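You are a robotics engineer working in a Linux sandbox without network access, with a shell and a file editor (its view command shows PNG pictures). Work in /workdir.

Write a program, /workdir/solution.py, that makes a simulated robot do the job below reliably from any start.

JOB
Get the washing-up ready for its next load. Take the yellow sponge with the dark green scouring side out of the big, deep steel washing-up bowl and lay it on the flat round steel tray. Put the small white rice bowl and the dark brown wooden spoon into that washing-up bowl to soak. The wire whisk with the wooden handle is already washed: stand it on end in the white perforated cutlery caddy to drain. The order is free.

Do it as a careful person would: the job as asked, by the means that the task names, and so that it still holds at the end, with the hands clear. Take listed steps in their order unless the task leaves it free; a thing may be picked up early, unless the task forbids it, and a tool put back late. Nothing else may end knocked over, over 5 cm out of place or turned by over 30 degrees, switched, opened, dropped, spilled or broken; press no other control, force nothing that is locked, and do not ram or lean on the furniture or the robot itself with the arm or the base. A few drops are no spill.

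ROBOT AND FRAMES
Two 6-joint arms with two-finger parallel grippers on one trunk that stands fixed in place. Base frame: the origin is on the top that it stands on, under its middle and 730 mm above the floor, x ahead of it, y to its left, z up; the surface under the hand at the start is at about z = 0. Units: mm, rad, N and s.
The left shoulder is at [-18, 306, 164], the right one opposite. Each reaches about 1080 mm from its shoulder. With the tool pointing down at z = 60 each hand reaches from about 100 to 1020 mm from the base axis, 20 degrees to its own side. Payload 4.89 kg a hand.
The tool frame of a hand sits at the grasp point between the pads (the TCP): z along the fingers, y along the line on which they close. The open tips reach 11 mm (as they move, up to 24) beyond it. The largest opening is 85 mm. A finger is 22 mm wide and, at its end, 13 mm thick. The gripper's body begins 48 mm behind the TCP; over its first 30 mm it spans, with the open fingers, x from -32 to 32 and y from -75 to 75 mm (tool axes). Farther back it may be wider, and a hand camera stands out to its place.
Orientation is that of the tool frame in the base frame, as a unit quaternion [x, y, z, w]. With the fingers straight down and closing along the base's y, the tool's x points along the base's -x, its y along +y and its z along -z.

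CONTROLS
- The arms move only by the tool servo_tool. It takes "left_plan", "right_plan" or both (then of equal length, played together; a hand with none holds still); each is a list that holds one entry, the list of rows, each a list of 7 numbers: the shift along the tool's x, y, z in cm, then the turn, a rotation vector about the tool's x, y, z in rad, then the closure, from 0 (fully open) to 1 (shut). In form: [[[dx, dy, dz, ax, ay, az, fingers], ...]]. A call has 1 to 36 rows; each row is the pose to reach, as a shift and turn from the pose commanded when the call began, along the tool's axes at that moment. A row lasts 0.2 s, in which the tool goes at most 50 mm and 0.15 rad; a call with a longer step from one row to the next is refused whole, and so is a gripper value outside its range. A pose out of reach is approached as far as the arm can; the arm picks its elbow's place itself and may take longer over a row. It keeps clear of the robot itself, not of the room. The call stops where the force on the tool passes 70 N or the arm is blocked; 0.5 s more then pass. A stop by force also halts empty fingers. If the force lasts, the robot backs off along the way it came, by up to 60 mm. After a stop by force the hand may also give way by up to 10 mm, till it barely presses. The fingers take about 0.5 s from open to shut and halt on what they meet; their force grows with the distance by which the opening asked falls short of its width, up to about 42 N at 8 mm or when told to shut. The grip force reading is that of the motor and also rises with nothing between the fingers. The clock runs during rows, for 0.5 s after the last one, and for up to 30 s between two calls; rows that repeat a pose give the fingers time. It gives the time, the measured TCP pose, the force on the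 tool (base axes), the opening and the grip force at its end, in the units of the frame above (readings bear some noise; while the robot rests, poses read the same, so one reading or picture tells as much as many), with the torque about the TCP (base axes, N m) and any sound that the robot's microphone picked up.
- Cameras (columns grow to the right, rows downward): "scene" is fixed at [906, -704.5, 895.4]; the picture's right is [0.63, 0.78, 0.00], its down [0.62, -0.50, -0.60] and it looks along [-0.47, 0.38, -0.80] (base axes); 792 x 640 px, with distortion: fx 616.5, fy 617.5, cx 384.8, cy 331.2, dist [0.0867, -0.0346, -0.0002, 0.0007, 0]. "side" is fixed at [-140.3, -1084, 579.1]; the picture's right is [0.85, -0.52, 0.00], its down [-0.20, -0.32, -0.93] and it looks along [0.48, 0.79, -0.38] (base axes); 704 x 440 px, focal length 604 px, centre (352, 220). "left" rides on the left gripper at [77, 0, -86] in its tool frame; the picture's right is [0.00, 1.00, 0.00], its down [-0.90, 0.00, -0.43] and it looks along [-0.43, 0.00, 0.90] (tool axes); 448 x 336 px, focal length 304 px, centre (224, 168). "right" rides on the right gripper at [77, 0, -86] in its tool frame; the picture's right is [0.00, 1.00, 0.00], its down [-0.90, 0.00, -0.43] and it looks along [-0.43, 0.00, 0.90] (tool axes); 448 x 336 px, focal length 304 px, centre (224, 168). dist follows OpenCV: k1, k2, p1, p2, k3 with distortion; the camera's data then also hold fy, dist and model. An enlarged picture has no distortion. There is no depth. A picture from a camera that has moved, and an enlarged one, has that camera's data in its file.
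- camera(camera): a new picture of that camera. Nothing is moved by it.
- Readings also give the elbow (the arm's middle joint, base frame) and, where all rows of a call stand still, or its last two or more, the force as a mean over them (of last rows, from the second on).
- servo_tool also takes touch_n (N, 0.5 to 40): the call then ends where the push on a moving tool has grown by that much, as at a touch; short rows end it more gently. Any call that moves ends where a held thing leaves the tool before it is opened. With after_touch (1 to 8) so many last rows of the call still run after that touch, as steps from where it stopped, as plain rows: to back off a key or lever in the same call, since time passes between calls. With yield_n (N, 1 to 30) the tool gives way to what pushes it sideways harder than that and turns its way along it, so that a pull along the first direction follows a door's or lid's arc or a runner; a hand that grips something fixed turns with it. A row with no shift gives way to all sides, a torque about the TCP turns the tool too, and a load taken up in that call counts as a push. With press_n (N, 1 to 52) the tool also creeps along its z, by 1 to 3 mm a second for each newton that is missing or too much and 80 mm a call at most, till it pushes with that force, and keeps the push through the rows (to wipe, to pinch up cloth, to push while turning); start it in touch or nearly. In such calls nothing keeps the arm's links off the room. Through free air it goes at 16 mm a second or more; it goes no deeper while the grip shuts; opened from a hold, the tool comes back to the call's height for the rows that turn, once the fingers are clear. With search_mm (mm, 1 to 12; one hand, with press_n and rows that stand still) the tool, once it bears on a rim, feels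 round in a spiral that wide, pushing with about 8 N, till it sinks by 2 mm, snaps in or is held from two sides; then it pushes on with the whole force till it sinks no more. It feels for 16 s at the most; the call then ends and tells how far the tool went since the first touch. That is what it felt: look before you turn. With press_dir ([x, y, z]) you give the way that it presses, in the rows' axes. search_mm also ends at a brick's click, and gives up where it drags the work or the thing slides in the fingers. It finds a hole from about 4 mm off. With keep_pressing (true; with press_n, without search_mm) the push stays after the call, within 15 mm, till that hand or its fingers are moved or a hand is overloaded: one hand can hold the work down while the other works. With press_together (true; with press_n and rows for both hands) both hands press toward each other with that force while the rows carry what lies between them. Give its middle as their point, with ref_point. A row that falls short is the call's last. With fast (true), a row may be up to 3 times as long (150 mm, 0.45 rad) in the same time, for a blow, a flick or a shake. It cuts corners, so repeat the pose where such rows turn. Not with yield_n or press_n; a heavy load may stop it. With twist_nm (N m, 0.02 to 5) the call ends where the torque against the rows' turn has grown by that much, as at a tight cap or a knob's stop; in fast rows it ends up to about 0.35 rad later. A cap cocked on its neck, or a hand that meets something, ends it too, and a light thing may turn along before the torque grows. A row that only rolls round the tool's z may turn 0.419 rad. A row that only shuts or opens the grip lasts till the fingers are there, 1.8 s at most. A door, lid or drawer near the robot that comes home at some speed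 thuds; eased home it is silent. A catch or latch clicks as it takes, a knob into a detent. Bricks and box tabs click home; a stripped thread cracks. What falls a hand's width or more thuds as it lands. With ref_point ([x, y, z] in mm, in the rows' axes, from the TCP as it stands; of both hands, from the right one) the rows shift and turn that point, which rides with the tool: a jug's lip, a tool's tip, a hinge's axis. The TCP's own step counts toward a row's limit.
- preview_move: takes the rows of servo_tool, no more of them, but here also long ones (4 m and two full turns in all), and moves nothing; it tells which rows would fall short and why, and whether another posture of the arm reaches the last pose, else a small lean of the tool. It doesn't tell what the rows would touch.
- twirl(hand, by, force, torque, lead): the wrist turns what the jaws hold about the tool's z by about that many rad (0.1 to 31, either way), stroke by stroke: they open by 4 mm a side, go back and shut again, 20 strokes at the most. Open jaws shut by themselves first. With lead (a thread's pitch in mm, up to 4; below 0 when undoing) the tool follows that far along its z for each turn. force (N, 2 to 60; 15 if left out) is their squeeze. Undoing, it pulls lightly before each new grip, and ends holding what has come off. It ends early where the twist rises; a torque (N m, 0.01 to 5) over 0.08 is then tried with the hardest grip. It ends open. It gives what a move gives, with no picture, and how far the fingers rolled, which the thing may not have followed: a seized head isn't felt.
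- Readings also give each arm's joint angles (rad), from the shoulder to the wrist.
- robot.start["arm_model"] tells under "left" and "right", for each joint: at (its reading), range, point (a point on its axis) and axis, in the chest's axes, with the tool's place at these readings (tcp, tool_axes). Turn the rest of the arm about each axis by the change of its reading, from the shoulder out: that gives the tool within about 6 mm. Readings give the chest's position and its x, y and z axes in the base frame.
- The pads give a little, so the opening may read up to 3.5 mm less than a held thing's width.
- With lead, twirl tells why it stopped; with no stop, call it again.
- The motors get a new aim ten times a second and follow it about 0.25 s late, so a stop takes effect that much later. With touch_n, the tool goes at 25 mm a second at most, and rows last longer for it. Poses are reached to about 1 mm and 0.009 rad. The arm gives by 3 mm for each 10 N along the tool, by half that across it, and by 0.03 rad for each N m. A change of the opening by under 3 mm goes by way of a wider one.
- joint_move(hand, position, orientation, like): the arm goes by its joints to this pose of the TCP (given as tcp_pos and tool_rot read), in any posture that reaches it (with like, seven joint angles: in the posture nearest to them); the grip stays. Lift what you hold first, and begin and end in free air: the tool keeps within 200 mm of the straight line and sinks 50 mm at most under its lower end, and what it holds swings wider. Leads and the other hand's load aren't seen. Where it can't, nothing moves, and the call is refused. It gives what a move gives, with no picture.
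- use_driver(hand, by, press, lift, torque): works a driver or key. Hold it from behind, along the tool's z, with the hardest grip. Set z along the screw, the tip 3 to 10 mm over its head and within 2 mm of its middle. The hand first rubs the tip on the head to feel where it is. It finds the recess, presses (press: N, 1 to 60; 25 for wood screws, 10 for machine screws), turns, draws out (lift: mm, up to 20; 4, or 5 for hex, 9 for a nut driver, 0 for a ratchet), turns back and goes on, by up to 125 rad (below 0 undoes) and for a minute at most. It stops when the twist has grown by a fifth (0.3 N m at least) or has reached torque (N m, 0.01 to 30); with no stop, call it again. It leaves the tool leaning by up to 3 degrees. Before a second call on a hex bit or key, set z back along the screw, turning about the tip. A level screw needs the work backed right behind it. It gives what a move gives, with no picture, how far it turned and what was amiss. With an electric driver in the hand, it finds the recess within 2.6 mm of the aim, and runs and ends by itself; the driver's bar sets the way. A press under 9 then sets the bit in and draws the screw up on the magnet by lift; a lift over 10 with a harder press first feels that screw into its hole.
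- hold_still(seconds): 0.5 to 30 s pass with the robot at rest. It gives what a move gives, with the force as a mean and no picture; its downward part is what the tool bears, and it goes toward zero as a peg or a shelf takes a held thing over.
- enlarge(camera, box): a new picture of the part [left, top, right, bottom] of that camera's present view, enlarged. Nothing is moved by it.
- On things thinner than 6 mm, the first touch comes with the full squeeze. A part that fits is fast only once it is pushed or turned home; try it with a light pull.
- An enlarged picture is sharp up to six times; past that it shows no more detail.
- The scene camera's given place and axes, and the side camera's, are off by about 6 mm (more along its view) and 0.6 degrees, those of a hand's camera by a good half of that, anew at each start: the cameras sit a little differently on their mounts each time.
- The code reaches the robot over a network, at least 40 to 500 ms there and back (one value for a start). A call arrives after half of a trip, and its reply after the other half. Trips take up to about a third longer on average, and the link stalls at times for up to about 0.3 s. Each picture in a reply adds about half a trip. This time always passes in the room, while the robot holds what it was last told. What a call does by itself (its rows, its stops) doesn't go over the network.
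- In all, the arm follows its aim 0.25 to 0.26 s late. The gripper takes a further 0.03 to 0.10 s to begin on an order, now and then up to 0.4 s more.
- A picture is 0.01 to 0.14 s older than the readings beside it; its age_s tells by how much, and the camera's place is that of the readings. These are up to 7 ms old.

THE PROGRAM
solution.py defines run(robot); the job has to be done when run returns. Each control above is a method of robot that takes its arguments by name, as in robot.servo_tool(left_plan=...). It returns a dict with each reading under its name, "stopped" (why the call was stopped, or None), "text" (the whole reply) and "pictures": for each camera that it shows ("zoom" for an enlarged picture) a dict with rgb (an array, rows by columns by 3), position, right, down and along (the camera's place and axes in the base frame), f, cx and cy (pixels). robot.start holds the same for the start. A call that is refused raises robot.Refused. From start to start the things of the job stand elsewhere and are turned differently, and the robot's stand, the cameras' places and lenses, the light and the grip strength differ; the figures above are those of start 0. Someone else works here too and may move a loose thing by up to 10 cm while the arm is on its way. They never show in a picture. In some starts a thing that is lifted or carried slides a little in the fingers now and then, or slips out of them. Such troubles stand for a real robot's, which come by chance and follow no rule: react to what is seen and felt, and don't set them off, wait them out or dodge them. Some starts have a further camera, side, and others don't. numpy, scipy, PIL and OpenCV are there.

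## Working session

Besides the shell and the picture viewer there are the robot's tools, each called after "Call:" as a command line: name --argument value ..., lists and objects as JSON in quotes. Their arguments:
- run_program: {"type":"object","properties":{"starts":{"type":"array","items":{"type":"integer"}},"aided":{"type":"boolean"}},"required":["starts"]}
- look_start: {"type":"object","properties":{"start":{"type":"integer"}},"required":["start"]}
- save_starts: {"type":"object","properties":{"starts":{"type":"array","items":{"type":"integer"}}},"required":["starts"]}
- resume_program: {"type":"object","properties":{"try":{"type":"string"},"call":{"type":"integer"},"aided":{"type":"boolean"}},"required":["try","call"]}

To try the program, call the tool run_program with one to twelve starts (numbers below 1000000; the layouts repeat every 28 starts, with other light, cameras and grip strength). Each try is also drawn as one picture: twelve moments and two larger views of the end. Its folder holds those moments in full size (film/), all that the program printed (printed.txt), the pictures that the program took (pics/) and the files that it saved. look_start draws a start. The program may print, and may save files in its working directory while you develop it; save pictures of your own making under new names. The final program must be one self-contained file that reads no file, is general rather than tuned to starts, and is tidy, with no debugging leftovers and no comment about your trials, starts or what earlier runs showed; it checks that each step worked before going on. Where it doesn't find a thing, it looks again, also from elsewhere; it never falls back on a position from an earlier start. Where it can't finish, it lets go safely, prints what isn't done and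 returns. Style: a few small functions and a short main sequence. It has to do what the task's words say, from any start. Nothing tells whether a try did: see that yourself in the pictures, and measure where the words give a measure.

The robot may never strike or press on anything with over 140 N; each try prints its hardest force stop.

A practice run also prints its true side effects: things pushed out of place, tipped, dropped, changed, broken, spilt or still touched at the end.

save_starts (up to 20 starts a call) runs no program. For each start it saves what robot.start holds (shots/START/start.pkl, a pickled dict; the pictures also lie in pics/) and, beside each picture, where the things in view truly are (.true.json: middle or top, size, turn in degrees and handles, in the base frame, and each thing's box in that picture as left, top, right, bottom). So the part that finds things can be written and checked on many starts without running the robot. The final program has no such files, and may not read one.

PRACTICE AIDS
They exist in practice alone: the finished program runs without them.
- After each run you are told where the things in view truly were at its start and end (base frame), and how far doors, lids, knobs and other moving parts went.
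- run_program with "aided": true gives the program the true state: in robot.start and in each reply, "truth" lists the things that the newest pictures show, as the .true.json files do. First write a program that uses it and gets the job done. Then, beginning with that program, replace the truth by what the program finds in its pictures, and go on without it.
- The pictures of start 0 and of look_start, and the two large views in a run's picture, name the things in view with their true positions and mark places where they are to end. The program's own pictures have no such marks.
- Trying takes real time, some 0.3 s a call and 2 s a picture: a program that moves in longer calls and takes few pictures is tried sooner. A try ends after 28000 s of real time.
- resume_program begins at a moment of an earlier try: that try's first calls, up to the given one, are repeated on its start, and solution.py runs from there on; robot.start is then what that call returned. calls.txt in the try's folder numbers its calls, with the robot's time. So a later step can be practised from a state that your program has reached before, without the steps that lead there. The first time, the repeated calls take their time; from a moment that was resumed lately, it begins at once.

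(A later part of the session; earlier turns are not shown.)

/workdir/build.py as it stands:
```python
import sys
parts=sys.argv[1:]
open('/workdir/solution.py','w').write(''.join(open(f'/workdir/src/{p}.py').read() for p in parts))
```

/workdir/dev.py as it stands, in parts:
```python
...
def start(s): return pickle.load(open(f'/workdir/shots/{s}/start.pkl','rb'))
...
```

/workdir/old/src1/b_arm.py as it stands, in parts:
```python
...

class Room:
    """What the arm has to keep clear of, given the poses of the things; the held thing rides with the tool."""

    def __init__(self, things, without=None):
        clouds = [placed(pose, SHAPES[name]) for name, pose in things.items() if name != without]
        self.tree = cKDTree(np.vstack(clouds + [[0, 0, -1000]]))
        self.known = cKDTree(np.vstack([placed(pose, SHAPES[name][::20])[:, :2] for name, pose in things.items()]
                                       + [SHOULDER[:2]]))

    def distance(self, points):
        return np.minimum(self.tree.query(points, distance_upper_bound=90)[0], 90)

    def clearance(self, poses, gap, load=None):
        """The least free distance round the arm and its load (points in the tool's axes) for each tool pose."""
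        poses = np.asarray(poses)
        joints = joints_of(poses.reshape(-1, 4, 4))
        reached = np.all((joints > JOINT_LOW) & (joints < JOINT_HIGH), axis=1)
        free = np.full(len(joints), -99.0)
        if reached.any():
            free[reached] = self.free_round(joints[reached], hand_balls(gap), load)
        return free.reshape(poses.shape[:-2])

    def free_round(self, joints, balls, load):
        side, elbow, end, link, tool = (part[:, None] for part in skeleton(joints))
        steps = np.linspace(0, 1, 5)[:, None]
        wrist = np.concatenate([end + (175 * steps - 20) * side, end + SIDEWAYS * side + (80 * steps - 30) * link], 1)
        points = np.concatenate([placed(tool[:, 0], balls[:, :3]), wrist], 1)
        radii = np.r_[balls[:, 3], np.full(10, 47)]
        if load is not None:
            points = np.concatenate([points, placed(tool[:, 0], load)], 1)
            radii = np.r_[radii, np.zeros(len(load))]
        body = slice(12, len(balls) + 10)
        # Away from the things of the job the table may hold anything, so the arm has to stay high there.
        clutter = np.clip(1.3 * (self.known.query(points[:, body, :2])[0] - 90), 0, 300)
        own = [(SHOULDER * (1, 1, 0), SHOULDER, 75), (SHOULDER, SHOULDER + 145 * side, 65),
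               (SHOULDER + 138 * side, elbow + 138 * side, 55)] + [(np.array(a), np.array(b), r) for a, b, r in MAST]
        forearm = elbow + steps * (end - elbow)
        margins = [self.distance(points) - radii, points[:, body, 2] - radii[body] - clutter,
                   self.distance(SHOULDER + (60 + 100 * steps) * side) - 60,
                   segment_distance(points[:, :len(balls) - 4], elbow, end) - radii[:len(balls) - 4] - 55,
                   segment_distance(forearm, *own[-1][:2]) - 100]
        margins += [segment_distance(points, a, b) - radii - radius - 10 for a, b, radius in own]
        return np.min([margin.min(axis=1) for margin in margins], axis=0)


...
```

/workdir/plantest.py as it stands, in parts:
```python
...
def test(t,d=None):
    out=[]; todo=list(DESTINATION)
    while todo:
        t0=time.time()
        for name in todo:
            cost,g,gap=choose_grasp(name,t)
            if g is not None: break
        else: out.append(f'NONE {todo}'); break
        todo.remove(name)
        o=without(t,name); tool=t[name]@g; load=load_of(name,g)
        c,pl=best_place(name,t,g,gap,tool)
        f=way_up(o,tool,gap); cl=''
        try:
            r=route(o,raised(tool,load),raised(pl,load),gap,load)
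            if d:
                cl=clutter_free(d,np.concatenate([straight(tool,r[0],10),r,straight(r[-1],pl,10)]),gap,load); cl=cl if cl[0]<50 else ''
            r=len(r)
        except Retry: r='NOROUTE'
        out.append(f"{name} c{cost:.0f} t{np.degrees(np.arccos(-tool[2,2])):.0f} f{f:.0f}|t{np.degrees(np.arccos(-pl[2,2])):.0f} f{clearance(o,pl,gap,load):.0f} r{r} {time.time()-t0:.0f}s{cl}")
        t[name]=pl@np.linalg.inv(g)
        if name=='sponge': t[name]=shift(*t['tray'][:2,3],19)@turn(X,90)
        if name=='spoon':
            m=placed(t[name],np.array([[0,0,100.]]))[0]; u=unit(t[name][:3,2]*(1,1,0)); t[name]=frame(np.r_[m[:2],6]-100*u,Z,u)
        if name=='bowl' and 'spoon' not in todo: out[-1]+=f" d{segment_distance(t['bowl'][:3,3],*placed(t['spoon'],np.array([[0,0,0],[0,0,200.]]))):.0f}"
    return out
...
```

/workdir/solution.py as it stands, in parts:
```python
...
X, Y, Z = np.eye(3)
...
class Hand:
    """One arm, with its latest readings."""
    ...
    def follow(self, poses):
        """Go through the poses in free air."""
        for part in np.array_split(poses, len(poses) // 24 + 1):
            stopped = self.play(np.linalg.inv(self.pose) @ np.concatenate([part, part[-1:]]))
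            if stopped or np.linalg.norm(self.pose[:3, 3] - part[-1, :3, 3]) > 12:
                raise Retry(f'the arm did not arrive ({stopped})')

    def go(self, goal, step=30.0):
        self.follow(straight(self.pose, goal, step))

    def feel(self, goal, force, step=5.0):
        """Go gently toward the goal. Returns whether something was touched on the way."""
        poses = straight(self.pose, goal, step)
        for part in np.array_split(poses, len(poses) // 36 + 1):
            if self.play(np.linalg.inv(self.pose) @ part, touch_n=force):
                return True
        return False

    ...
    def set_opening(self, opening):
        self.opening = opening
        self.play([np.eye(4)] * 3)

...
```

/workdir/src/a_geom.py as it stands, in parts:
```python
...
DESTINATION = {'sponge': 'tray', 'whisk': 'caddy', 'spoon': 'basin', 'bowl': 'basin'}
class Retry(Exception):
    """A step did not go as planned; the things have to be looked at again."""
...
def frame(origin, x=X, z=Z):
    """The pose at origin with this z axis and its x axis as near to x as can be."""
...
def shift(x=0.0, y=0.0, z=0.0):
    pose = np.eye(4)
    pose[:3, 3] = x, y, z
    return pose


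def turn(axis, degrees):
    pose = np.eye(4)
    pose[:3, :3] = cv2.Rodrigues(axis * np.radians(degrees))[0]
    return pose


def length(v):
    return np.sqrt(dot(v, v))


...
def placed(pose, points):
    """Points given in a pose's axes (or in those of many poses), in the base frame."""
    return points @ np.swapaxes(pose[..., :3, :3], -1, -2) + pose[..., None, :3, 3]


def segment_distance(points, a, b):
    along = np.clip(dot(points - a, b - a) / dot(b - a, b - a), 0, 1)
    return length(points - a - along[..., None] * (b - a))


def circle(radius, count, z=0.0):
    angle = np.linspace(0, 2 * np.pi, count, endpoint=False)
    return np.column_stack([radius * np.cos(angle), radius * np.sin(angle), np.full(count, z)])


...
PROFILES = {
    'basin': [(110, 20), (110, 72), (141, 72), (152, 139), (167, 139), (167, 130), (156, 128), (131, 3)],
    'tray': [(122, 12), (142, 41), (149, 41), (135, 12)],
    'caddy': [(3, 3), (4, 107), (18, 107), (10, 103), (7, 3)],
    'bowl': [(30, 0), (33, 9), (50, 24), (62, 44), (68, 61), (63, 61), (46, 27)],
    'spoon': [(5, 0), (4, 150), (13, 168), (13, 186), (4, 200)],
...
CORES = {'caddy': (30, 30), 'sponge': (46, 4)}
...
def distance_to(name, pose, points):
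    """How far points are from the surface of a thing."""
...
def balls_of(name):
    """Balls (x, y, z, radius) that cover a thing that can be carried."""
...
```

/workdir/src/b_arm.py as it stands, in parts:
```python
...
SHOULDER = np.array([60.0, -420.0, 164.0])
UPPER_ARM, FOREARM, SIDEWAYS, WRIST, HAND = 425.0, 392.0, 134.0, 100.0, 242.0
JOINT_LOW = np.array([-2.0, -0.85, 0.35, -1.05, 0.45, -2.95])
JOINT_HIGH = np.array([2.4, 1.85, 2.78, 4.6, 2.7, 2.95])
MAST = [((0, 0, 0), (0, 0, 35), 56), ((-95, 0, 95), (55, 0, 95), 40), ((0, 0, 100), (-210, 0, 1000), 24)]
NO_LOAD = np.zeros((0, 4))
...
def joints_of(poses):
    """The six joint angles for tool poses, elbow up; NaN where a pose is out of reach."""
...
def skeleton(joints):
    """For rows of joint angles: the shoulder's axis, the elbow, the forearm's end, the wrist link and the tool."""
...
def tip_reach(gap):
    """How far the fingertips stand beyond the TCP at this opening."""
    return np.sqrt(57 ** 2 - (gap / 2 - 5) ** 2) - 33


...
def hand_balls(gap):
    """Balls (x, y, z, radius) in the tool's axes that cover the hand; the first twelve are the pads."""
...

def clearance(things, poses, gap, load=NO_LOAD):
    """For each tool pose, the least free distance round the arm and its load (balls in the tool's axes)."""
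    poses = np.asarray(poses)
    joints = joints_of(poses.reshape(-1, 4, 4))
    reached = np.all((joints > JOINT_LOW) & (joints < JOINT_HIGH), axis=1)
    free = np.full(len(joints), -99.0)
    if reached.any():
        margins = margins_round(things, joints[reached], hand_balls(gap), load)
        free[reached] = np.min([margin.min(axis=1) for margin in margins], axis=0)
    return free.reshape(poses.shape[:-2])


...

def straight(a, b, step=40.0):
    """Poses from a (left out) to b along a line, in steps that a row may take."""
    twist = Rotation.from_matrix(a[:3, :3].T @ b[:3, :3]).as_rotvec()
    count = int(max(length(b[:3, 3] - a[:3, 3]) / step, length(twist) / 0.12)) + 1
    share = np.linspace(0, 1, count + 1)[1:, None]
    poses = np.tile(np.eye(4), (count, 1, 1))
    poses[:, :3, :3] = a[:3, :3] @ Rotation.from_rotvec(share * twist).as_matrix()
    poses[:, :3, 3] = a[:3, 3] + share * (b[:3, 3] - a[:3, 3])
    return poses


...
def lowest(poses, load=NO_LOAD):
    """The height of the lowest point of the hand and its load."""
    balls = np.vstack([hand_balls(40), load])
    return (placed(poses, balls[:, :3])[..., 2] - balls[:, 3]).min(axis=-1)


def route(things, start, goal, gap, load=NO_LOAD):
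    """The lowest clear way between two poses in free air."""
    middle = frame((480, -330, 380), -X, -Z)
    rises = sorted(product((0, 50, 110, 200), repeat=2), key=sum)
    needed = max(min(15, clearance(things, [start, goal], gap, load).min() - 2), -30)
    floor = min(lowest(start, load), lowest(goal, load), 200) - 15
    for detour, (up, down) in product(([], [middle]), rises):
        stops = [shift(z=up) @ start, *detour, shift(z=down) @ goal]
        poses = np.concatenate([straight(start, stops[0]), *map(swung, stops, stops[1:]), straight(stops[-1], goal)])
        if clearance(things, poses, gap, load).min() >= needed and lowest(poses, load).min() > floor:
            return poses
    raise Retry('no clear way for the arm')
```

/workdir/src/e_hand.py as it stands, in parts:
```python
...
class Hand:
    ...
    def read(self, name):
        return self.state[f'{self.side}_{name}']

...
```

```bash
cd /workdir && python3 - <<'EOF'
import pickle,numpy as np
s=pickle.load(open('shots/0/start.pkl','rb'))
print(s['arm_model']['right']['range'])
EOF
python3 - <<'EOF'
import re
p='/workdir/src/b_arm.py'; t=open(p).read()
a=t.index('def clearance('); b=t.index('def straight(')
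t=t[:a]+t[b:]
a=t.index('def route(')
t=t[:a]+'''class Room:
    """What the arm has to keep clear of: the things, save the one that it is handling, and the robot itself."""

    def __init__(self, things, handled=None):
        self.things = {name: pose for name, pose in things.items() if name != handled}
        extents = [COMPASS @ SHOULDER + 200, COMPASS @ Z + 50]
        for name, pose in things.items():
            radius, z = np.transpose(PROFILES[name])
            extents += list(placed(pose, np.outer(z, Z)) @ COMPASS.T + radius[:, None] + max(CORES.get(name, [0])))
        self.extent = np.max(extents, axis=0)

    def clutter_height(self, points):
        """How high other things may stand: the farther outside the area that the job's things take up, the higher."""
        outside = (points @ COMPASS.T - self.extent).max(axis=-1)
        return np.interp(outside, (40, 100, 180, 260), (0, 130, 150, 300))

    def margins(self, poses, gap, load):
        """For each tool pose, the free distances of the arm and of its load (balls in the tool's axes) from each
        thing, from the table and from the robot; -99 where the pose is out of reach."""
        joints = joints_of(poses.reshape(-1, 4, 4))
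        reached = np.all((joints > JOINT_LOW) & (joints < JOINT_HIGH), axis=1)
        side, elbow, end, link, tool = (part[:, None] for part in skeleton(joints[reached]))
        hand, steps = hand_balls(gap), np.linspace(0, 1, 5)[:, None]
        arm = np.concatenate([placed(tool[:, 0], hand[:, :3]), end + (175 * steps - 20) * side,
                              end + SIDEWAYS * side + (80 * steps - 30) * link], axis=1)
        radii, fore = np.r_[hand[:, 3], np.full(10, 47)], len(hand) - 4
        own = [(SHOULDER * (1, 1, 0), SHOULDER, 75), (SHOULDER, SHOULDER + 145 * side, 65),
               (SHOULDER + 138 * side, elbow + 138 * side, 55)]
        margins = [(arm[..., 2] - radii - self.clutter_height(arm))[:, 12:],
                   segment_distance(arm[:, :fore], elbow, end) - radii[:fore] - 55,
                   segment_distance(elbow + steps * (end - elbow), *MAST[-1][:2]) - 100]
        for points, sizes, respect in ((arm, radii, 22), (placed(tool[:, 0], load[:, :3]), load[:, 3], 0)):
            margins += [distance_to(name, pose, points) - sizes for name, pose in self.things.items()]
            margins += [segment_distance(points, a, b) - sizes - radius - respect for a, b, radius in own]
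            margins += [segment_distance(points, a, b) - sizes - radius for a, b, radius in MAST]
        free = np.full((len(joints), len(margins)), -99.0)
        free[reached] = np.column_stack([margin.min(axis=1, initial=99) for margin in margins])
        return free.reshape(*poses.shape[:-2], -1)

    def cost(self, path, gap, load=NO_LOAD):
        """What it costs to pass things so closely along a path of poses (or of stacks of poses)."""
        free = self.margins(np.asarray(path), gap, load).min(axis=0)
        return np.where(free < 2, np.inf, 0.2 * np.maximum(18 - free, 0) ** 2).sum(axis=-1)

    def route(self, start, goal, gap, load=NO_LOAD):
        """The lowest clear way between two poses in free air."""
        middle = frame((480, -330, 380), -X, -Z)
        rises = sorted(product((0, 50, 110, 200), repeat=2), key=sum)
        needed = np.minimum(self.margins(np.array([start, goal]), gap, load).min(axis=0) - 4, 12)
        floor = min(lowest(start, load), lowest(goal, load), 200) - 15
        for detour, (up, down) in product(([], [middle]), rises):
            stops = [shift(z=up) @ start, *detour, shift(z=down) @ goal]
            way = np.concatenate([straight(start, stops[0]), *map(swung, stops, stops[1:]), straight(stops[-1], goal)])
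            if np.all(self.margins(way, gap, load) >= needed) and lowest(way, load).min() > floor:
                return way
        raise Retry('no clear way for the arm')
'''
t=t.replace("MAST = [((0, 0, 0), (0, 0, 35), 56), ((-95, 0, 95), (55, 0, 95), 40), ((0, 0, 100), (-210, 0, 1000), 24)]",
"MAST = [(0 * Z, 35 * Z, 56), (95 * (Z - X), 95 * Z + 55 * X, 40), (100 * Z, 1000 * Z - 210 * X, 24)]\nCOMPASS = circle(1, 16)")
open(p,'w').write(t)
EOF
cat > src/c_plan.py <<'EOF'


# ---------------------------------------------------------------- how to take a thing and where to put it

FLOOR = 3.0
CARRY_HEIGHT = 165.0
HALF_THICKNESS = {'spoon': 3.0, 'whisk': 8.5}
BACK_OFF = {'sponge': 50, 'whisk': 45, 'spoon': 0, 'bowl': 0}


def lies_flat(sponge):
    return abs(sponge[2, 1]) > 0.7


def stick_grasps(name, places, pitches, rolls, gap):
    """Pinches across a lying spoon or whisk, with the fingertips just above what it lies on."""
    for along, pitch, roll, spin in product(places, pitches, rolls, (0, 180)):
        tool = (shift(z=along) @ turn(Z, roll) @ turn(Y, pitch) @ frame(np.zeros(3), Z, -X) @ turn(Z, spin)
                @ shift(z=6 - tip_reach(gap)))
        tips = placed(tool, hand_balls(gap)[:12, :3])[:, 0].min() - 6.5
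        yield shift(x=1 - HALF_THICKNESS[name] - tips) @ tool, gap, places[along] + pitches[pitch] + 3 * abs(roll)


def grasps_of(name, pose):
    """Grasps as (tool pose in the thing's axes, opening, cost)."""
    if name == 'spoon':
        return stick_grasps(name, {115: 0, 95: 2, 135: 2, 75: 8, 55: 16, 35: 26, 20: 36},
                            {0: 0, -12: 6, 12: 6, -24: 16, 24: 16, -36: 32, 36: 32}, (0,), 28)
    if name == 'whisk':
        return stick_grasps(name, {35: 0, 22: 3, 50: 3, 66: 10},
                            {35: 0, 45: 4, 25: 5, 15: 14, 0: 30, -15: 46}, (0, -10, 10), 34)
    if name == 'bowl':
        return ((turn(Z, angle) @ shift(61, 0, 47) @ turn(Y, lean) @ frame(np.zeros(3), Y, -Z) @ turn(Z, spin)
                 @ shift(z=-12), 36, abs(lean - 16))
                for angle, lean, spin in product(range(0, 360, 15), (16, 8, 26), (0, 180)))
    top, gap = (frame((0, 0, 0), X, -Y * np.sign(pose[2, 1])), 85) if lies_flat(pose) else (frame((0, 0, 39), X, -Z), 60)
    return ((shift(x=along) @ top @ turn(Z, spin) @ turn(Y, pitch), gap, abs(along) / 2 + abs(pitch))
            for along, pitch, spin in product((0, -12, 12, -24, 24), (0, -15, 15), (0, 180)))


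def resting_places(name, things):
    """Places as (pose of the thing as it is let go, cost)."""
    vessel = shift(z=FLOOR) @ things[DESTINATION[name]]
    for yaw in range(0, 360, 15):
        there = vessel @ turn(Z, yaw)
        if name == 'spoon':
            for (aside, cost), side, pitch in product(((28, 0), (42, 12), (14, 30)), (-1, 1), (0, -12, 12, -24)):
                yield (there @ shift(0, side * aside, 3 + 95 * abs(np.sin(np.radians(pitch)))) @ turn(Y, -pitch)
                       @ frame((-100, 0, 0), Z, X), cost + abs(pitch))
        elif name == 'bowl':
            for aside, spin in product((34, 24), range(0, 360, 20)):
                yield there @ shift(x=aside) @ turn(Z, spin), 34 - aside
        elif name == 'whisk' and yaw % 90 == 45:
            for spin in range(0, 360, 15):
                yield there @ shift(x=13) @ turn(Y, 8) @ turn(Z, spin) @ shift(z=178) @ turn(Y, 180), 0
        elif name == 'sponge' and lies_flat(things[name]):
            yield there @ shift(z=16) @ turn(X, 90 * np.sign(things[name][2, 1])), 0
        elif name == 'sponge':
            for side in (-1, 1):
                yield there @ shift(y=35 * side) @ turn(X, 50 * side) @ shift(y=16 * side, z=36), 0


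def raised(tool, load=NO_LOAD):
    """The pose above this one (or above each of many) at which the hand and its load pass over everything."""
    high = tool.copy()
    high[..., 2, 3] += np.maximum(CARRY_HEIGHT - lowest(tool, load), 20)
    return high


def way_up(tool, load=NO_LOAD):
    return np.linspace(tool, raised(tool, load), 10)


def load_of(name, grasp):
    balls = balls_of(name)
    return np.column_stack([placed(np.linalg.inv(grasp), balls[:, :3]), balls[:, 3]])


def best_place(name, things, grasp, gap, start):
    """The cheapest place for the thing in this grasp, as (cost, tool pose)."""
    poses, costs = map(np.array, zip(*resting_places(name, things)))
    room, tools, load = Room(things, name), poses @ grasp, load_of(name, grasp)
    costs = costs + 3 * np.nan_to_num(np.abs(joints_of(tools) - joints_of(start))[:, 3:].sum(axis=1))
    few = np.argsort(costs + room.cost([tools], gap, load))[:16]
    costs = (costs[few] + room.cost(way_up(tools[few], load), gap, load)
             + room.cost(way_up(tools[few] @ shift(z=-BACK_OFF[name])), gap) / 4)
    return costs.min(), tools[few[np.argmin(costs)]]


def choose_grasp(name, things):
    """The cheapest grasp from which the thing can also be put down, as (cost, grasp, opening)."""
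    room, options = Room(things, name), []
    for grasp, gap, cost in grasps_of(name, things[name]):
        options.append((cost + room.cost(way_up(things[name] @ grasp, load_of(name, grasp)), gap), grasp, gap))
    options = sorted((option for option in options if option[0] < np.inf), key=lambda option: option[0])
    best = (np.inf, None, None)
    for rank, (cost, grasp, gap) in enumerate(options[:30]):
        if rank >= 6 and best[0] < np.inf:
            break
        total = cost + best_place(name, things, grasp, gap, things[name] @ grasp)[0]
        if total < best[0]:
            best = (total, grasp, gap)
    return best
EOF
python3 - <<'EOF'
p='/workdir/plantest.py'; t=open(p).read()
t=t.replace("o=without(t,name);","o=Room(t,name);").replace("f=way_up(o,tool,gap)","f=o.margins(way_up(tool),gap,NO_LOAD).min()").replace("r=route(o,","r=o.route(").replace("clearance(o,pl,gap,load)","o.margins(pl,gap,NO_LOAD).min()")
open(p,'w').write(t)
EOF
time python3 plantest.py
```

```text
[[-2.96706, 2.96706], [-1.65806, 1.95477], [0.0, 0.0], [0.03491, 2.86234], [-1.15192, 4.76475], [-2.96706, 2.96706], [-3.05433, 3.05433]]
0 sponge c5 t0 f23|t50 f26 r14 0s ; whisk c101 t35 f4|t48 f21 r22 1s ; spoon c58 t24 f37|t12 f17 r12 1s ; bowl c77 t16 f51|t16 f4 r33 1s d52
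1 sponge c4 t0 f28|t50 f27 r13 0s ; whisk c29 t35 f27|t47 f26 r19 1s ; spoon c42 t0 f38|t12 f18 r17 1s ; bowl c71 t16 f27|t16 f4 r17 1s d52
2 sponge c4 t0 f28|t50 f27 r13 0s(37, 'measuring jug') ; whisk c42 t25 f12|t57 f22 r19 1s ; spoon c34 t0 f38|t24 f15 r15 1s ; bowl c69 t16 f18|t16 f4 r18 2s d51
3 sponge c4 t0 f23|t50 f27 r14 0s ; whisk c32 t35 f33|t47 f26 r19 1s ; spoon c58 t24 f28|t12 f17 r13 1s ; bowl c76 t16 f39|t16 f4 r27 1s d52
4 sponge c3 t0 f28|t50 f23 r14 0s ; whisk c33 t35 f29|t47 f24 r32 1s ; bowl c59 t16 f19|t16 f4 r20 2s ; NONE ['spoon']
5 sponge c4 t0 f28|t50 f27 r13 0s ; whisk c87 t36 f8|t48 f38 r19 1s ; spoon c34 t0 f38|t24 f15 r15 1s ; bowl c77 t16 f25|t16 f4 r27 1s d52
6 sponge c5 t0 f23|t50 f26 r14 0s ; whisk c59 t35 f7|t50 f32 r32 1s ; spoon c33 t0 f25|t24 f15 r13 1s ; bowl c76 t16 f62|t16 f4 r18 1s d51
7 sponge c4 t0 f28|t50 f27 r13 0s(37, 'measuring jug') ; whisk c98 t0 f11|t84 f8 r29 0s ; spoon c34 t0 f38|t24 f24 r12 1s ; bowl c69 t16 f45|t16 f4 r23 1s d51
8 sponge c4 t0 f23|t50 f27 r13 0s ; whisk c45 t25 f12|t59 f24 r20 0s(15, 'measuring jug') ; spoon c34 t0 f38|t24 f24 r16 1s ; bowl c70 t16 f19|t16 f4 r17 1s d52
9 sponge c4 t0 f28|t50 f27 r13 0s(37, 'measuring jug') ; whisk c32 t35 f31|t48 f26 r19 1s ; spoon c34 t0 f19|t24 f24 r15 1s ; bowl c69 t16 f62|t16 f4 r17 1s d52
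10 sponge c4 t0 f28|t50 f27 r13 0s ; whisk c36 t35 f23|t51 f28 r30 0s ; spoon c34 t0 f38|t24 f15 r15 1s ; bowl c70 t16 f48|t16 f4 r13 1s d52
11 sponge c4 t0 f28|t50 f27 r13 0s(37, 'measuring jug') ; whisk c35 t35 f14|t50 f22 r29 1s ; spoon c34 t0 f35|t24 f24 r15 1s ; bowl c69 t16 f57|t16 f4 r19 1s d51
12 sponge c4 t0 f28|t50 f27 r13 0s(37, 'measuring jug') ; whisk c33 t35 f24|t48 f26 r20 1s(40, 'measuring jug') ; spoon c34 t0 f37|t24 f15 r16 1s ; bowl c69 t16 f25|t16 f4 r22 1s d51
13 sponge c4 t0 f28|t50 f27 r13 0s(37, 'measuring jug') ; whisk c37 t25 f19|t63 f24 r25 0s(1, 'plastic cup') ; spoon c84 t24 f17|t0 f16 r16 1s ; bowl c70 t16 f62|t16 f4 r17 1s d52
14 sponge c3 t0 f28|t50 f22 r13 0s ; whisk c33 t35 f28|t47 f26 r35 1s ; spoon c48 t12 f19|t0 f19 r12 1s ; bowl c76 t16 f54|t16 f4 r27 1s d52
15 sponge c4 t0 f28|t50 f25 r13 0s(37, 'measuring jug') ; whisk c60 t35 f7|t47 f36 r27 1s ; spoon c38 t0 f14|t24 f15 r14 1s ; bowl c78 t16 f62|t16 f4 r17 1s d52
16 sponge c4 t0 f28|t50 f27 r13 0s(37, 'measuring jug') ; whisk c64 t35 f7|t47 f33 r25 1s ; spoon c36 t0 f15|t24 f15 r14 1s ; bowl c69 t16 f62|t16 f4 r19 1s d52
17 sponge c4 t0 f28|t50 f27 r13 0s(37, 'measuring jug') ; whisk c53 t25 f12|t57 f12 r18 1s ; bowl c60 t16 f62|t16 f4 r18 1s ; NONE ['spoon']
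18 sponge c4 t0 f28|t50 f27 r13 0s(37, 'measuring jug') ; whisk c35 t35 f16|t47 f26 r19 1s ; spoon c47 t12 f22|t36 f27 r15 1s ; bowl c70 t16 f34|t16 f4 rNOROUTE 1s d52
19 sponge c4 t0 f28|t50 f27 r13 0s(37, 'measuring jug') ; whisk c33 t35 f18|t47 f26 r30 1s ; spoon c35 t0 f38|t24 f15 r14 1s ; bowl c77 t16 f37|t16 f4 r21 1s d52
20 sponge c4 t0 f28|t50 f27 r13 0s(37, 'measuring jug') ; whisk c33 t35 f18|t53 f24 r29 1s ; spoon c34 t0 f38|t24 f24 r16 1s ; bowl c74 t16 f49|t16 f4 r18 1s d51
21 sponge c5 t0 f28|t50 f27 r14 0s(25, 'measuring jug') ; whisk c32 t35 f33|t47 f26 r23 1s ; spoon c34 t0 f19|t24 f24 r13 1s ; bowl c70 t16 f62|t16 f4 r16 1s d51
22 sponge c4 t0 f28|t50 f27 r13 0s(37, 'measuring jug') ; whisk c33 t35 f26|t48 f26 r27 1s ; spoon c52 t24 f14|t0 f35 r13 1s ; bowl c77 t16 f28|t16 f4 r30 1s d52
23 sponge c5 t0 f23|t50 f26 r14 0s ; whisk c51 t25 f11|t59 f20 r19 1s ; spoon c34 t0 f38|t24 f15 r14 1s ; bowl c77 t16 f44|t16 f4 r20 1s d51
24 sponge c5 t0 f23|t50 f26 r14 0s ; whisk c56 t15 f12|t71 f24 r27 1s ; spoon c33 t0 f25|t24 f15 r13 1s ; bowl c77 t16 f35|t16 f4 r21 1s d51
25 sponge c3 t0 f23|t50 f20 r14 0s ; whisk c63 t0 f20|t97 f22 r29 0s ; spoon c34 t0 f38|t24 f15 r14 1s ; bowl c69 t16 f46|t16 f4 r22 1s d52
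26 sponge c4 t0 f23|t50 f16 r13 0s ; whisk c31 t35 f23|t51 f24 r20 1s ; spoon c34 t0 f33|t24 f24 r15 1s ; bowl c70 t16 f62|t16 f4 r15 1s d52
27 sponge c4 t0 f28|t50 f25 r13 0s(37, 'measuring jug') ; whisk c34 t35 f33|t53 f24 r25 1s ; spoon c34 t0 f35|t24 f24 r17 1s ; bowl c69 t16 f49|t16 f4 r20 1s d52
real	1m30.088s
user	1m27.441s
sys	0m2.620s
```

```bash
cd /workdir && python3 - <<'EOF'
p='/workdir/src/c_plan.py'; t=open(p).read()
t=t.replace("36, abs(lean - 16))","36, abs(lean - 10))").replace("(16, 8, 26)","(10, 2, 22)")
t=t.replace("""    few = np.argsort(costs + room.cost([tools], gap, load))[:16]""","""    costs += 0.04 * length((tools @ shift(z=-HAND))[:, :2, 3] - room.middle)
    few = np.argsort(costs + room.cost([tools], gap, load))[:16]""")
open(p,'w').write(t)
p='/workdir/src/b_arm.py'; t=open(p).read()
t=t.replace("COMPASS @ SHOULDER + 200","COMPASS @ SHOULDER + 100")
t=t.replace("""        self.extent = np.max(extents, axis=0)
""","""        self.extent = np.max(extents, axis=0)
        self.middle = 2 * (self.extent @ COMPASS)[:2] / len(COMPASS)
""")
t=t.replace("""        self.extent = np.max(extents, axis=0)
        self.middle = 2 * (self.extent @ COMPASS)[:2] / len(COMPASS)""","""        self.extent = np.max(extents, axis=0)
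        self.middle = 2 * (self.extent @ COMPASS)[:2] / len(COMPASS)""")
open(p,'w').write(t)
EOF
time python3 plantest.py 0 1 5 7 8 12 13 17 18 21 25
```

```text
0 sponge c14 t0 f28|t50 f20 r15 0s ; whisk c105 t35 f4|t47 f40 r19 1s ; spoon c70 t24 f37|t12 f17 r11 1s ; bowl c47 t10 f50|t10 f12 r30 1s d52
1 sponge c14 t0 f23|t50 f27 r19 0s ; whisk c31 t35 f27|t47 f26 r19 1s ; spoon c54 t0 f38|t12 f18 r16 1s ; bowl c46 t10 f50|t10 f12 r16 2s d52
5 sponge c14 t0 f23|t50 f27 r19 0s ; whisk c90 t46 f8|t39 f40 r19 1s ; spoon c43 t0 f38|t24 f15 r15 1s ; bowl c46 t10 f19|t10 f12 r30 1s d51
7 sponge c14 t0 f23|t50 f27 r19 0s ; whisk c101 t0 f11|t84 f8 r29 1s ; spoon c41 t0 f38|t24 f15 r11 1s ; bowl c48 t10 f20|t10 f12 r37 1s d51
8 sponge c17 t0 f23|t50 f22 r18 0s ; whisk c52 t25 f12|t57 f28 r27 1s(15, 'measuring jug') ; spoon c44 t0 f38|t24 f15 r17 1s ; bowl c44 t10 f52|t10 f12 r17 1s d51
12 sponge c16 t0 f23|t50 f20 r18 0s ; whisk c38 t35 f24|t48 f26 r30 1s(40, 'measuring jug') ; spoon c44 t0 f37|t24 f15 r15 1s ; bowl c47 t10 f23|t10 f12 r23 1s d51
13 sponge c14 t0 f23|t50 f27 r19 0s ; whisk c40 t25 f19|t67 f23 r22 1s ; spoon c98 t24 f17|t0 f16 r15 1s ; bowl c46 t10 f67|t10 f12 r16 1s d52
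17 sponge c14 t0 f23|t50 f27 r19 0s ; whisk c59 t25 f12|t57 f12 r24 1s ; bowl c34 t10 f67|t10 f12 r18 1s ; NONE ['spoon']
18 sponge c15 t0 f23|t50 f25 r19 0s ; whisk c37 t35 f16|t47 f26 r19 1s ; spoon c61 t12 f22|t36 f25 r15 1s ; bowl c46 t10 f25|t10 f12 r27 1s d52
21 sponge c13 t0 f23|t50 f18 r25 0s ; whisk c34 t35 f33|t55 f22 r22 1s ; spoon c45 t0 f19|t24 f24 r11 1s ; bowl c46 t10 f67|t10 f12 r15 1s d52
25 sponge c14 t0 f23|t50 f19 r22 0s ; whisk c66 t0 f20|t84 f22 r22 1s ; spoon c44 t0 f38|t24 f15 r17 1s ; bowl c46 t10 f47|t10 f12 r21 1s d51
real	0m35.982s
user	0m35.180s
sys	0m1.017s
```

```bash
cd /workdir && cat > src/f_job.py <<'EOF'


# ---------------------------------------------------------------- the steps of the job

CAMERA = frame((77, 0, -86), Y, np.array([-0.43, 0, 0.9]))
LOOKOUTS = [(600, -300, 600), (300, -330, 540), (130, -130, 500)]
VIEW_DISTANCE = {'basin': 440, 'tray': 400}
SQUEEZE = {'sponge': 12, 'whisk': 0, 'spoon': 0, 'bowl': 0}
NEAR = 55.0


def centre_of(name, pose):
    return placed(pose, np.mean([z for _, z in PROFILES[name]][::len(PROFILES[name]) - 1]) * Z[None])[0]


def viewpoint(room, start, target, distance, load):
    """A tool pose from which the hand's camera looks down at the target, past the arm."""
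    options = list(product(range(0, 360, 20), (0, -12, 12, -25, 25)))
    tools = np.array([shift(*target) @ turn(Z, yaw) @ turn(X, 180 + tilt) @ shift(z=-distance) @ np.linalg.inv(CAMERA)
                      for yaw, tilt in options])
    depths = np.linspace(60, distance + target[2] - 215, 5)
    sight = np.column_stack([placed(CAMERA, np.outer(depths, Z)), depths / depths[-1] * 55])
    costs = room.cost([tools], 85, load) + np.minimum(room.cost([tools], 85, sight), 80)
    costs += np.abs(options)[:, 1] + 3 * np.nan_to_num(np.abs(joints_of(tools) - joints_of(start)).sum(axis=1))
    if costs.min() == np.inf:
        raise Retry('no place to look from')
    tool = tools[np.argmin(costs)]
    return shift(z=max(CARRY_HEIGHT - lowest(tool, load), 0)) @ tool


class Job:
    """The right hand, what it holds and where it has seen the things."""

    def __init__(self, robot):
        self.robot, self.hand = robot, Hand(robot, 'right')
        self.things, self.held, self.grasp = {}, None, None

    @property
    def load(self):
        return load_of(self.held, self.grasp) if self.held else NO_LOAD

    def travel(self, goal):
        self.hand.follow(Room(self.things, self.held).route(self.hand.pose, goal, self.hand.opening, self.load))

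    def look(self):
        seen = see(self)
        self.things.update(seen)
        return seen

    def look_at(self, target, distance):
        self.travel(viewpoint(Room(self.things, self.held), self.hand.pose, target, distance, self.load))
        return self.look()

    def inspect(self, name):
        if name not in self.look_at(centre_of(name, self.things[name]), VIEW_DISTANCE.get(name, 320)):
            raise Retry(f'the {name} is not where it was')

    def survey(self):
        self.hand.opening = 85
        for x, y, height in LOOKOUTS:
            self.look_at((x, y, 0), height)

    def take(self, name):
        self.hand.opening = 85
        self.inspect(name)
        _, grasp, gap = choose_grasp(name, self.things)
        if grasp is None:
            raise Retry(f'no room to grasp the {name}')
        planned, self.hand.opening = self.things[name] @ grasp, gap
        self.travel(raised(planned, load_of(name, grasp)))
        self.look()
        if self.hand.feel(shift(z=NEAR) @ planned, 4):
            raise Retry(f'touched something above the {name}')
        self.look()
        tool = self.things[name] @ grasp
        if length(tool[:3, 3] - planned[:3, 3]) > 15:
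            raise Retry(f'the {name} has moved')
        if name in HALF_THICKNESS:
            self.hand.feel(shift(z=6) @ tool, 4) or self.hand.feel(shift(z=-6) @ tool, 3, 1.2)
        else:
            self.hand.feel(tool, 4)
        self.hand.set_opening(SQUEEZE[name])
        if self.hand.read('finger_gap') < 2:
            raise Retry(f'missed the {name}')
        self.held, self.grasp, self.gap = name, grasp, gap
        self.look()
        self.hand.go(raised(self.hand.pose, self.load), 20)
        self.look()

    def put(self):
        name = self.held
        self.inspect(DESTINATION[name])
        cost, place = best_place(name, self.things, self.grasp, self.gap, self.hand.pose)
        if cost == np.inf:
            raise Retry(f'no room for the {name}')
        self.travel(raised(place, self.load))
        self.look()
        self.hand.feel(shift(z=30) @ place, 4)
        self.look()
        self.hand.feel(shift(z=-6) @ place, 2.5, 2)
        self.hand.set_opening(70 if name == 'sponge' else self.gap)
        self.things[name], self.held = self.hand.pose @ np.linalg.inv(self.grasp), None
        self.hand.go(self.hand.pose @ shift(z=-BACK_OFF[name]), 10)
        self.hand.go(raised(self.hand.pose), 20)
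        self.hand.opening = 85
        self.inspect(DESTINATION[name])

    def recover(self):
        self.held = None
        self.hand.set_opening(max(self.hand.opening, 36))
        self.hand.go(raised(self.hand.pose), 20)
        self.survey()

    def done(self, name):
        return length((centre_of(name, self.things[name]) - self.things[DESTINATION[name]][:3, 3])[:2]) < 70 and (
            name != 'whisk' or abs(self.things[name][2, 2]) > 0.7)


def run(robot):
    Hand(robot, 'left').go(frame((420, 330, 450), -X, -Z), 40)
    job = Job(robot)
    job.survey()
    for name in DESTINATION:
        for attempt in range(3):
            if job.done(name):
                break
            try:
                log('=====', name)
                job.take(name)
                job.put()
            except Retry as trouble:
                log('RETRY', trouble); print(name, trouble)
                job.look()
                job.recover()
    job.survey()
EOF
cat > src/shim_truth.py <<'EOF'


import os,sys,re,json
LOG=open('log.txt','w',buffering=1)
def log(*a): print(*a,file=LOG)
_play=Hand.play
def _logged(self,steps,**k):
    r=_play(self,steps,**k); log('  ',self.state['time'],len(steps),k or '',self.read('tcp_pos'),'F',self.read('contact_force'),'gap',self.read('finger_gap'),self.read('gripper_force'),(r or '')[:70],[l for l in self.state['text'].split('\n') if 'sound' in l or 'heard' in l] or ''); return r
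Hand.play=_logged
NAMES={'sponge':'scouring sponge','spoon':'wooden eating spoon','bowl':'rice bowl','whisk':'wire egg whisk','basin':'steel washing bowl','tray':'round steel tray','caddy':'cutlery caddy'}
def truth_things(tr):
    d={t['name']+('_top' if 'top' in t else ''):t for t in tr}; t={}
    def c(n): return np.array(d[n].get('centre',d[n].get('top')),float)
    if 'steel washing bowl' in d: t['basin']=shift(*c('steel washing bowl')[:2])
    elif 'steel washing bowl_top' in d: t['basin']=shift(*(c('steel washing bowl_top')[:2]+[0,20]))
    if 'round steel tray_top' in d: t['tray']=shift(*c('round steel tray_top')[:2])
    elif 'round steel tray' in d: t['tray']=shift(*c('round steel tray')[:2])
    if 'cutlery caddy_top' in d: t['caddy']=shift(*c('cutlery caddy_top')[:2])@turn(Z,d['cutlery caddy_top']['yaw'])
    elif 'cutlery caddy' in d: t['caddy']=shift(*c('cutlery caddy')[:2])@turn(Z,d['cutlery caddy']['yaw'])@shift(-5)
    if 'rice bowl' in d: t['bowl']=shift(*c('rice bowl')[:2],c('rice bowl')[2]-31)
    for k,n,L,z in (('spoon','wooden eating spoon',200,3),('whisk','wire egg whisk',178,8.5)):
        if n in d:
            a=np.radians(d[n]['yaw']);e=np.radians(d[n]['tilt']) if d[n]['tilt']>20 else 0;u=np.array([np.cos(a)*np.cos(e),np.sin(a)*np.cos(e),-np.sin(e)])
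            t[k]=frame(np.r_[c(n)[:2],z+max(0,c(n)[2]-z-1)]-u*L/2,Z+1e-3*X,u)
    if 'scouring sponge' in d:
        s=d['scouring sponge']; C=np.array(s['corners']); u=np.linalg.svd(C-C.mean(0))[2][0]*(1,1,0); u*=np.sign(u[0] or 1)
        t['sponge']=frame(c('scouring sponge')-Z,u,Z)
        if s['top_z']-s['centre'][2]<27: t['sponge']=t['sponge']@turn(X,90)
    return t,d
LAST={}; COUNT=[0]; RECORD=open('truth.jsonl','w',buffering=1)
def note_truth(job,r,cam):
    t,d=truth_things(r['truth'])
    print(json.dumps(dict(cam=cam,position=list(map(float,r['pictures'][cam]['position'])),time=job.hand.state['time'],tool=job.hand.pose.round(4).tolist(),gap=job.hand.read('finger_gap'),held=job.held,grasp=None if not job.held else job.grasp.round(4).tolist(),truth=r['truth'])),file=RECORD)
    for k,n in NAMES.items():
        e=d.get(n,d.get(n+'_top'))
        if not e: continue
        if k==job.held:
            if cam=='right':
                T=job.hand.pose; s=f"  HELD {k} centre in tool {((np.array(e['centre'])-T[:3,3])@T[:3,:3]).round()}"
                if 'yaw' in e:
                    G=T@np.linalg.inv(job.grasp); u=G[:3,2]
                    s+=f" yaw {e['yaw']} tilt {e['tilt']} expected yaw {np.degrees(np.arctan2(u[1],u[0])):.0f} tilt {np.degrees(np.arcsin(abs(u[2]))):.0f} centre {((centre_of(k,G)-T[:3,3])@T[:3,:3]).round()}"
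                log(s)
            continue
        key=(k,'top' in e); now=np.array(e.get('centre',e.get('top')))
        if key not in LAST or length(now-LAST[key])>2.5:
            if key in LAST: log('  MOVED',k,LAST[key],'->',{a:b for a,b in e.items() if a not in('box','name','size')})
            LAST[key]=now
    return t
def see(job):
    t=note_truth(job,job.robot.camera(camera='right'),'right'); t.pop(job.held,None); log('  look',list(t))
    if 'sponge' in t and 'sponge' in job.things and t['sponge'][:3,0]@job.things['sponge'][:3,0]<0: t['sponge']=t['sponge']@turn(Z,180)
    return t
EOF
python3 build.py a_geom b_arm c_plan e_hand f_job shim_truth && python3 -c "
import ast;ast.parse(open('solution.py').read())"
```

```text
(no output)
```

Call:
run_program --starts '[1,2]' --aided true

```text
start 1: the program ran to its end; ended at 213 s after 108 calls; force stops 0; side effects: none; picture: runs/009_start1/film.png
truly, at the start (base frame, mm): scouring sponge middle [645.0, -421.0, 41.0]; round steel tray top [585.0, -100.0, 3.0], turned -90.0 degrees; rice bowl middle [130.0, -232.0, 31.0], turned -177.0 degrees; steel washing bowl top [595.0, -427.0, 3.0], turned -90.0 degrees; wooden eating spoon middle [253.0, -43.0, 4.0], turned -132.0 degrees; wire egg whisk middle [380.0, -129.0, 9.0], turned 90.0 degrees; cutlery caddy top [326.0, -461.0, 2.0], turned 69.0 degrees; plastic cup middle [400.0, -650.0, 56.0], turned -90.0 degrees; chopping board middle [515.0, -893.0, 160.0], turned 0.0 degrees; cutlery caddy middle [328.0, -456.0, 54.0], turned 68.0 degrees; chopping board middle [525.0, -893.0, 160.0], turned 0.0 degrees; round steel tray middle [585.0, -100.0, 20.0], turned -90.0 degrees; steel washing bowl middle [595.0, -407.0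, 69.0], turned -90.0 degrees; lid middle [595.0, 355.0, 282.0], turned 90.0 degrees
truly, at the end (base frame, mm): scouring sponge middle [570.0, -98.0, 40.0]; round steel tray top [585.0, -100.0, 3.0], turned -90.0 degrees; rice bowl middle [580.0, -406.0, 35.0], turned 161.0 degrees; steel washing bowl top [595.0, -427.0, 3.0], turned -90.0 degrees; wooden eating spoon middle [622.0, -348.0, 7.0], turned 165.0 degrees; wire egg whisk middle [338.0, -453.0, 80.0], turned -93.0 degrees; cutlery caddy top [327.0, -459.0, 2.0], turned 68.0 degrees; lid middle [595.0, 355.0, 282.0], turned 90.0 degrees; olive oil bottle middle [595.0, 355.0, 144.0], turned 90.0 degrees; spray bottle trigger middle [198.0, 542.0, 225.0], turned to -0.0 degrees (shut 0.0, open 20.0); measuring jug middle [500.0, 220.0, 73.0], turned 60.0 degrees
truly, parts that move: spray bottle trigger turns from 0 (shut) to 20 (open) degrees: -0 at the start, -0 to -0 on the way, -0 at the end
spoon the arm did not arrive (stopped in row 5 (right hand): the held thing left the tool; the commanded pose is now the measured one)

start 2: the program ran to its end; ended at 286 s after 129 calls; force stops 0; side effects: none; picture: runs/009_start2/film.png
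truly, at the start (base frame, mm): scouring sponge middle [645.0, -421.0, 41.0]; round steel tray top [585.0, -100.0, 3.0], turned -90.0 degrees; rice bowl middle [100.0, -242.0, 31.0], turned -72.0 degrees; steel washing bowl top [595.0, -427.0, 3.0], turned -90.0 degrees; wooden eating spoon middle [300.0, -130.0, 4.0], turned -90.0 degrees; wire egg whisk middle [366.0, -67.0, 9.0], turned 95.0 degrees; cutlery caddy top [365.0, -339.0, 2.0], turned 77.0 degrees; steel washing bowl middle [595.0, -407.0, 69.0], turned -90.0 degrees; plastic cup middle [400.0, -650.0, 56.0], turned -90.0 degrees; cutlery caddy middle [366.0, -334.0, 54.0], turned 76.0 degrees; measuring jug middle [500.0, 220.0, 73.0], turned 60.0 degrees; round steel tray middle [585.0, -100.0, 20.0], turned -90.0 degrees
truly, at the end (base frame, mm): scouring sponge middle [584.0, -101.0, 24.0]; round steel tray top [585.0, -100.0, 3.0], turned -90.0 degrees; rice bowl middle [611.0, -422.0, 35.0], turned -56.0 degrees; steel washing bowl top [595.0, -427.0, 3.0], turned -90.0 degrees; wooden eating spoon middle [583.0, -368.0, 8.0], turned -142.0 degrees; wire egg whisk middle [373.0, -351.0, 77.0], turned 124.0 degrees; cutlery caddy top [366.0, -340.0, 2.0], turned 78.0 degrees; olive oil bottle middle [595.0, 355.0, 144.0], turned 90.0 degrees; measuring jug middle [500.0, 220.0, 73.0], turned 60.0 degrees
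spoon missed the spoon
```

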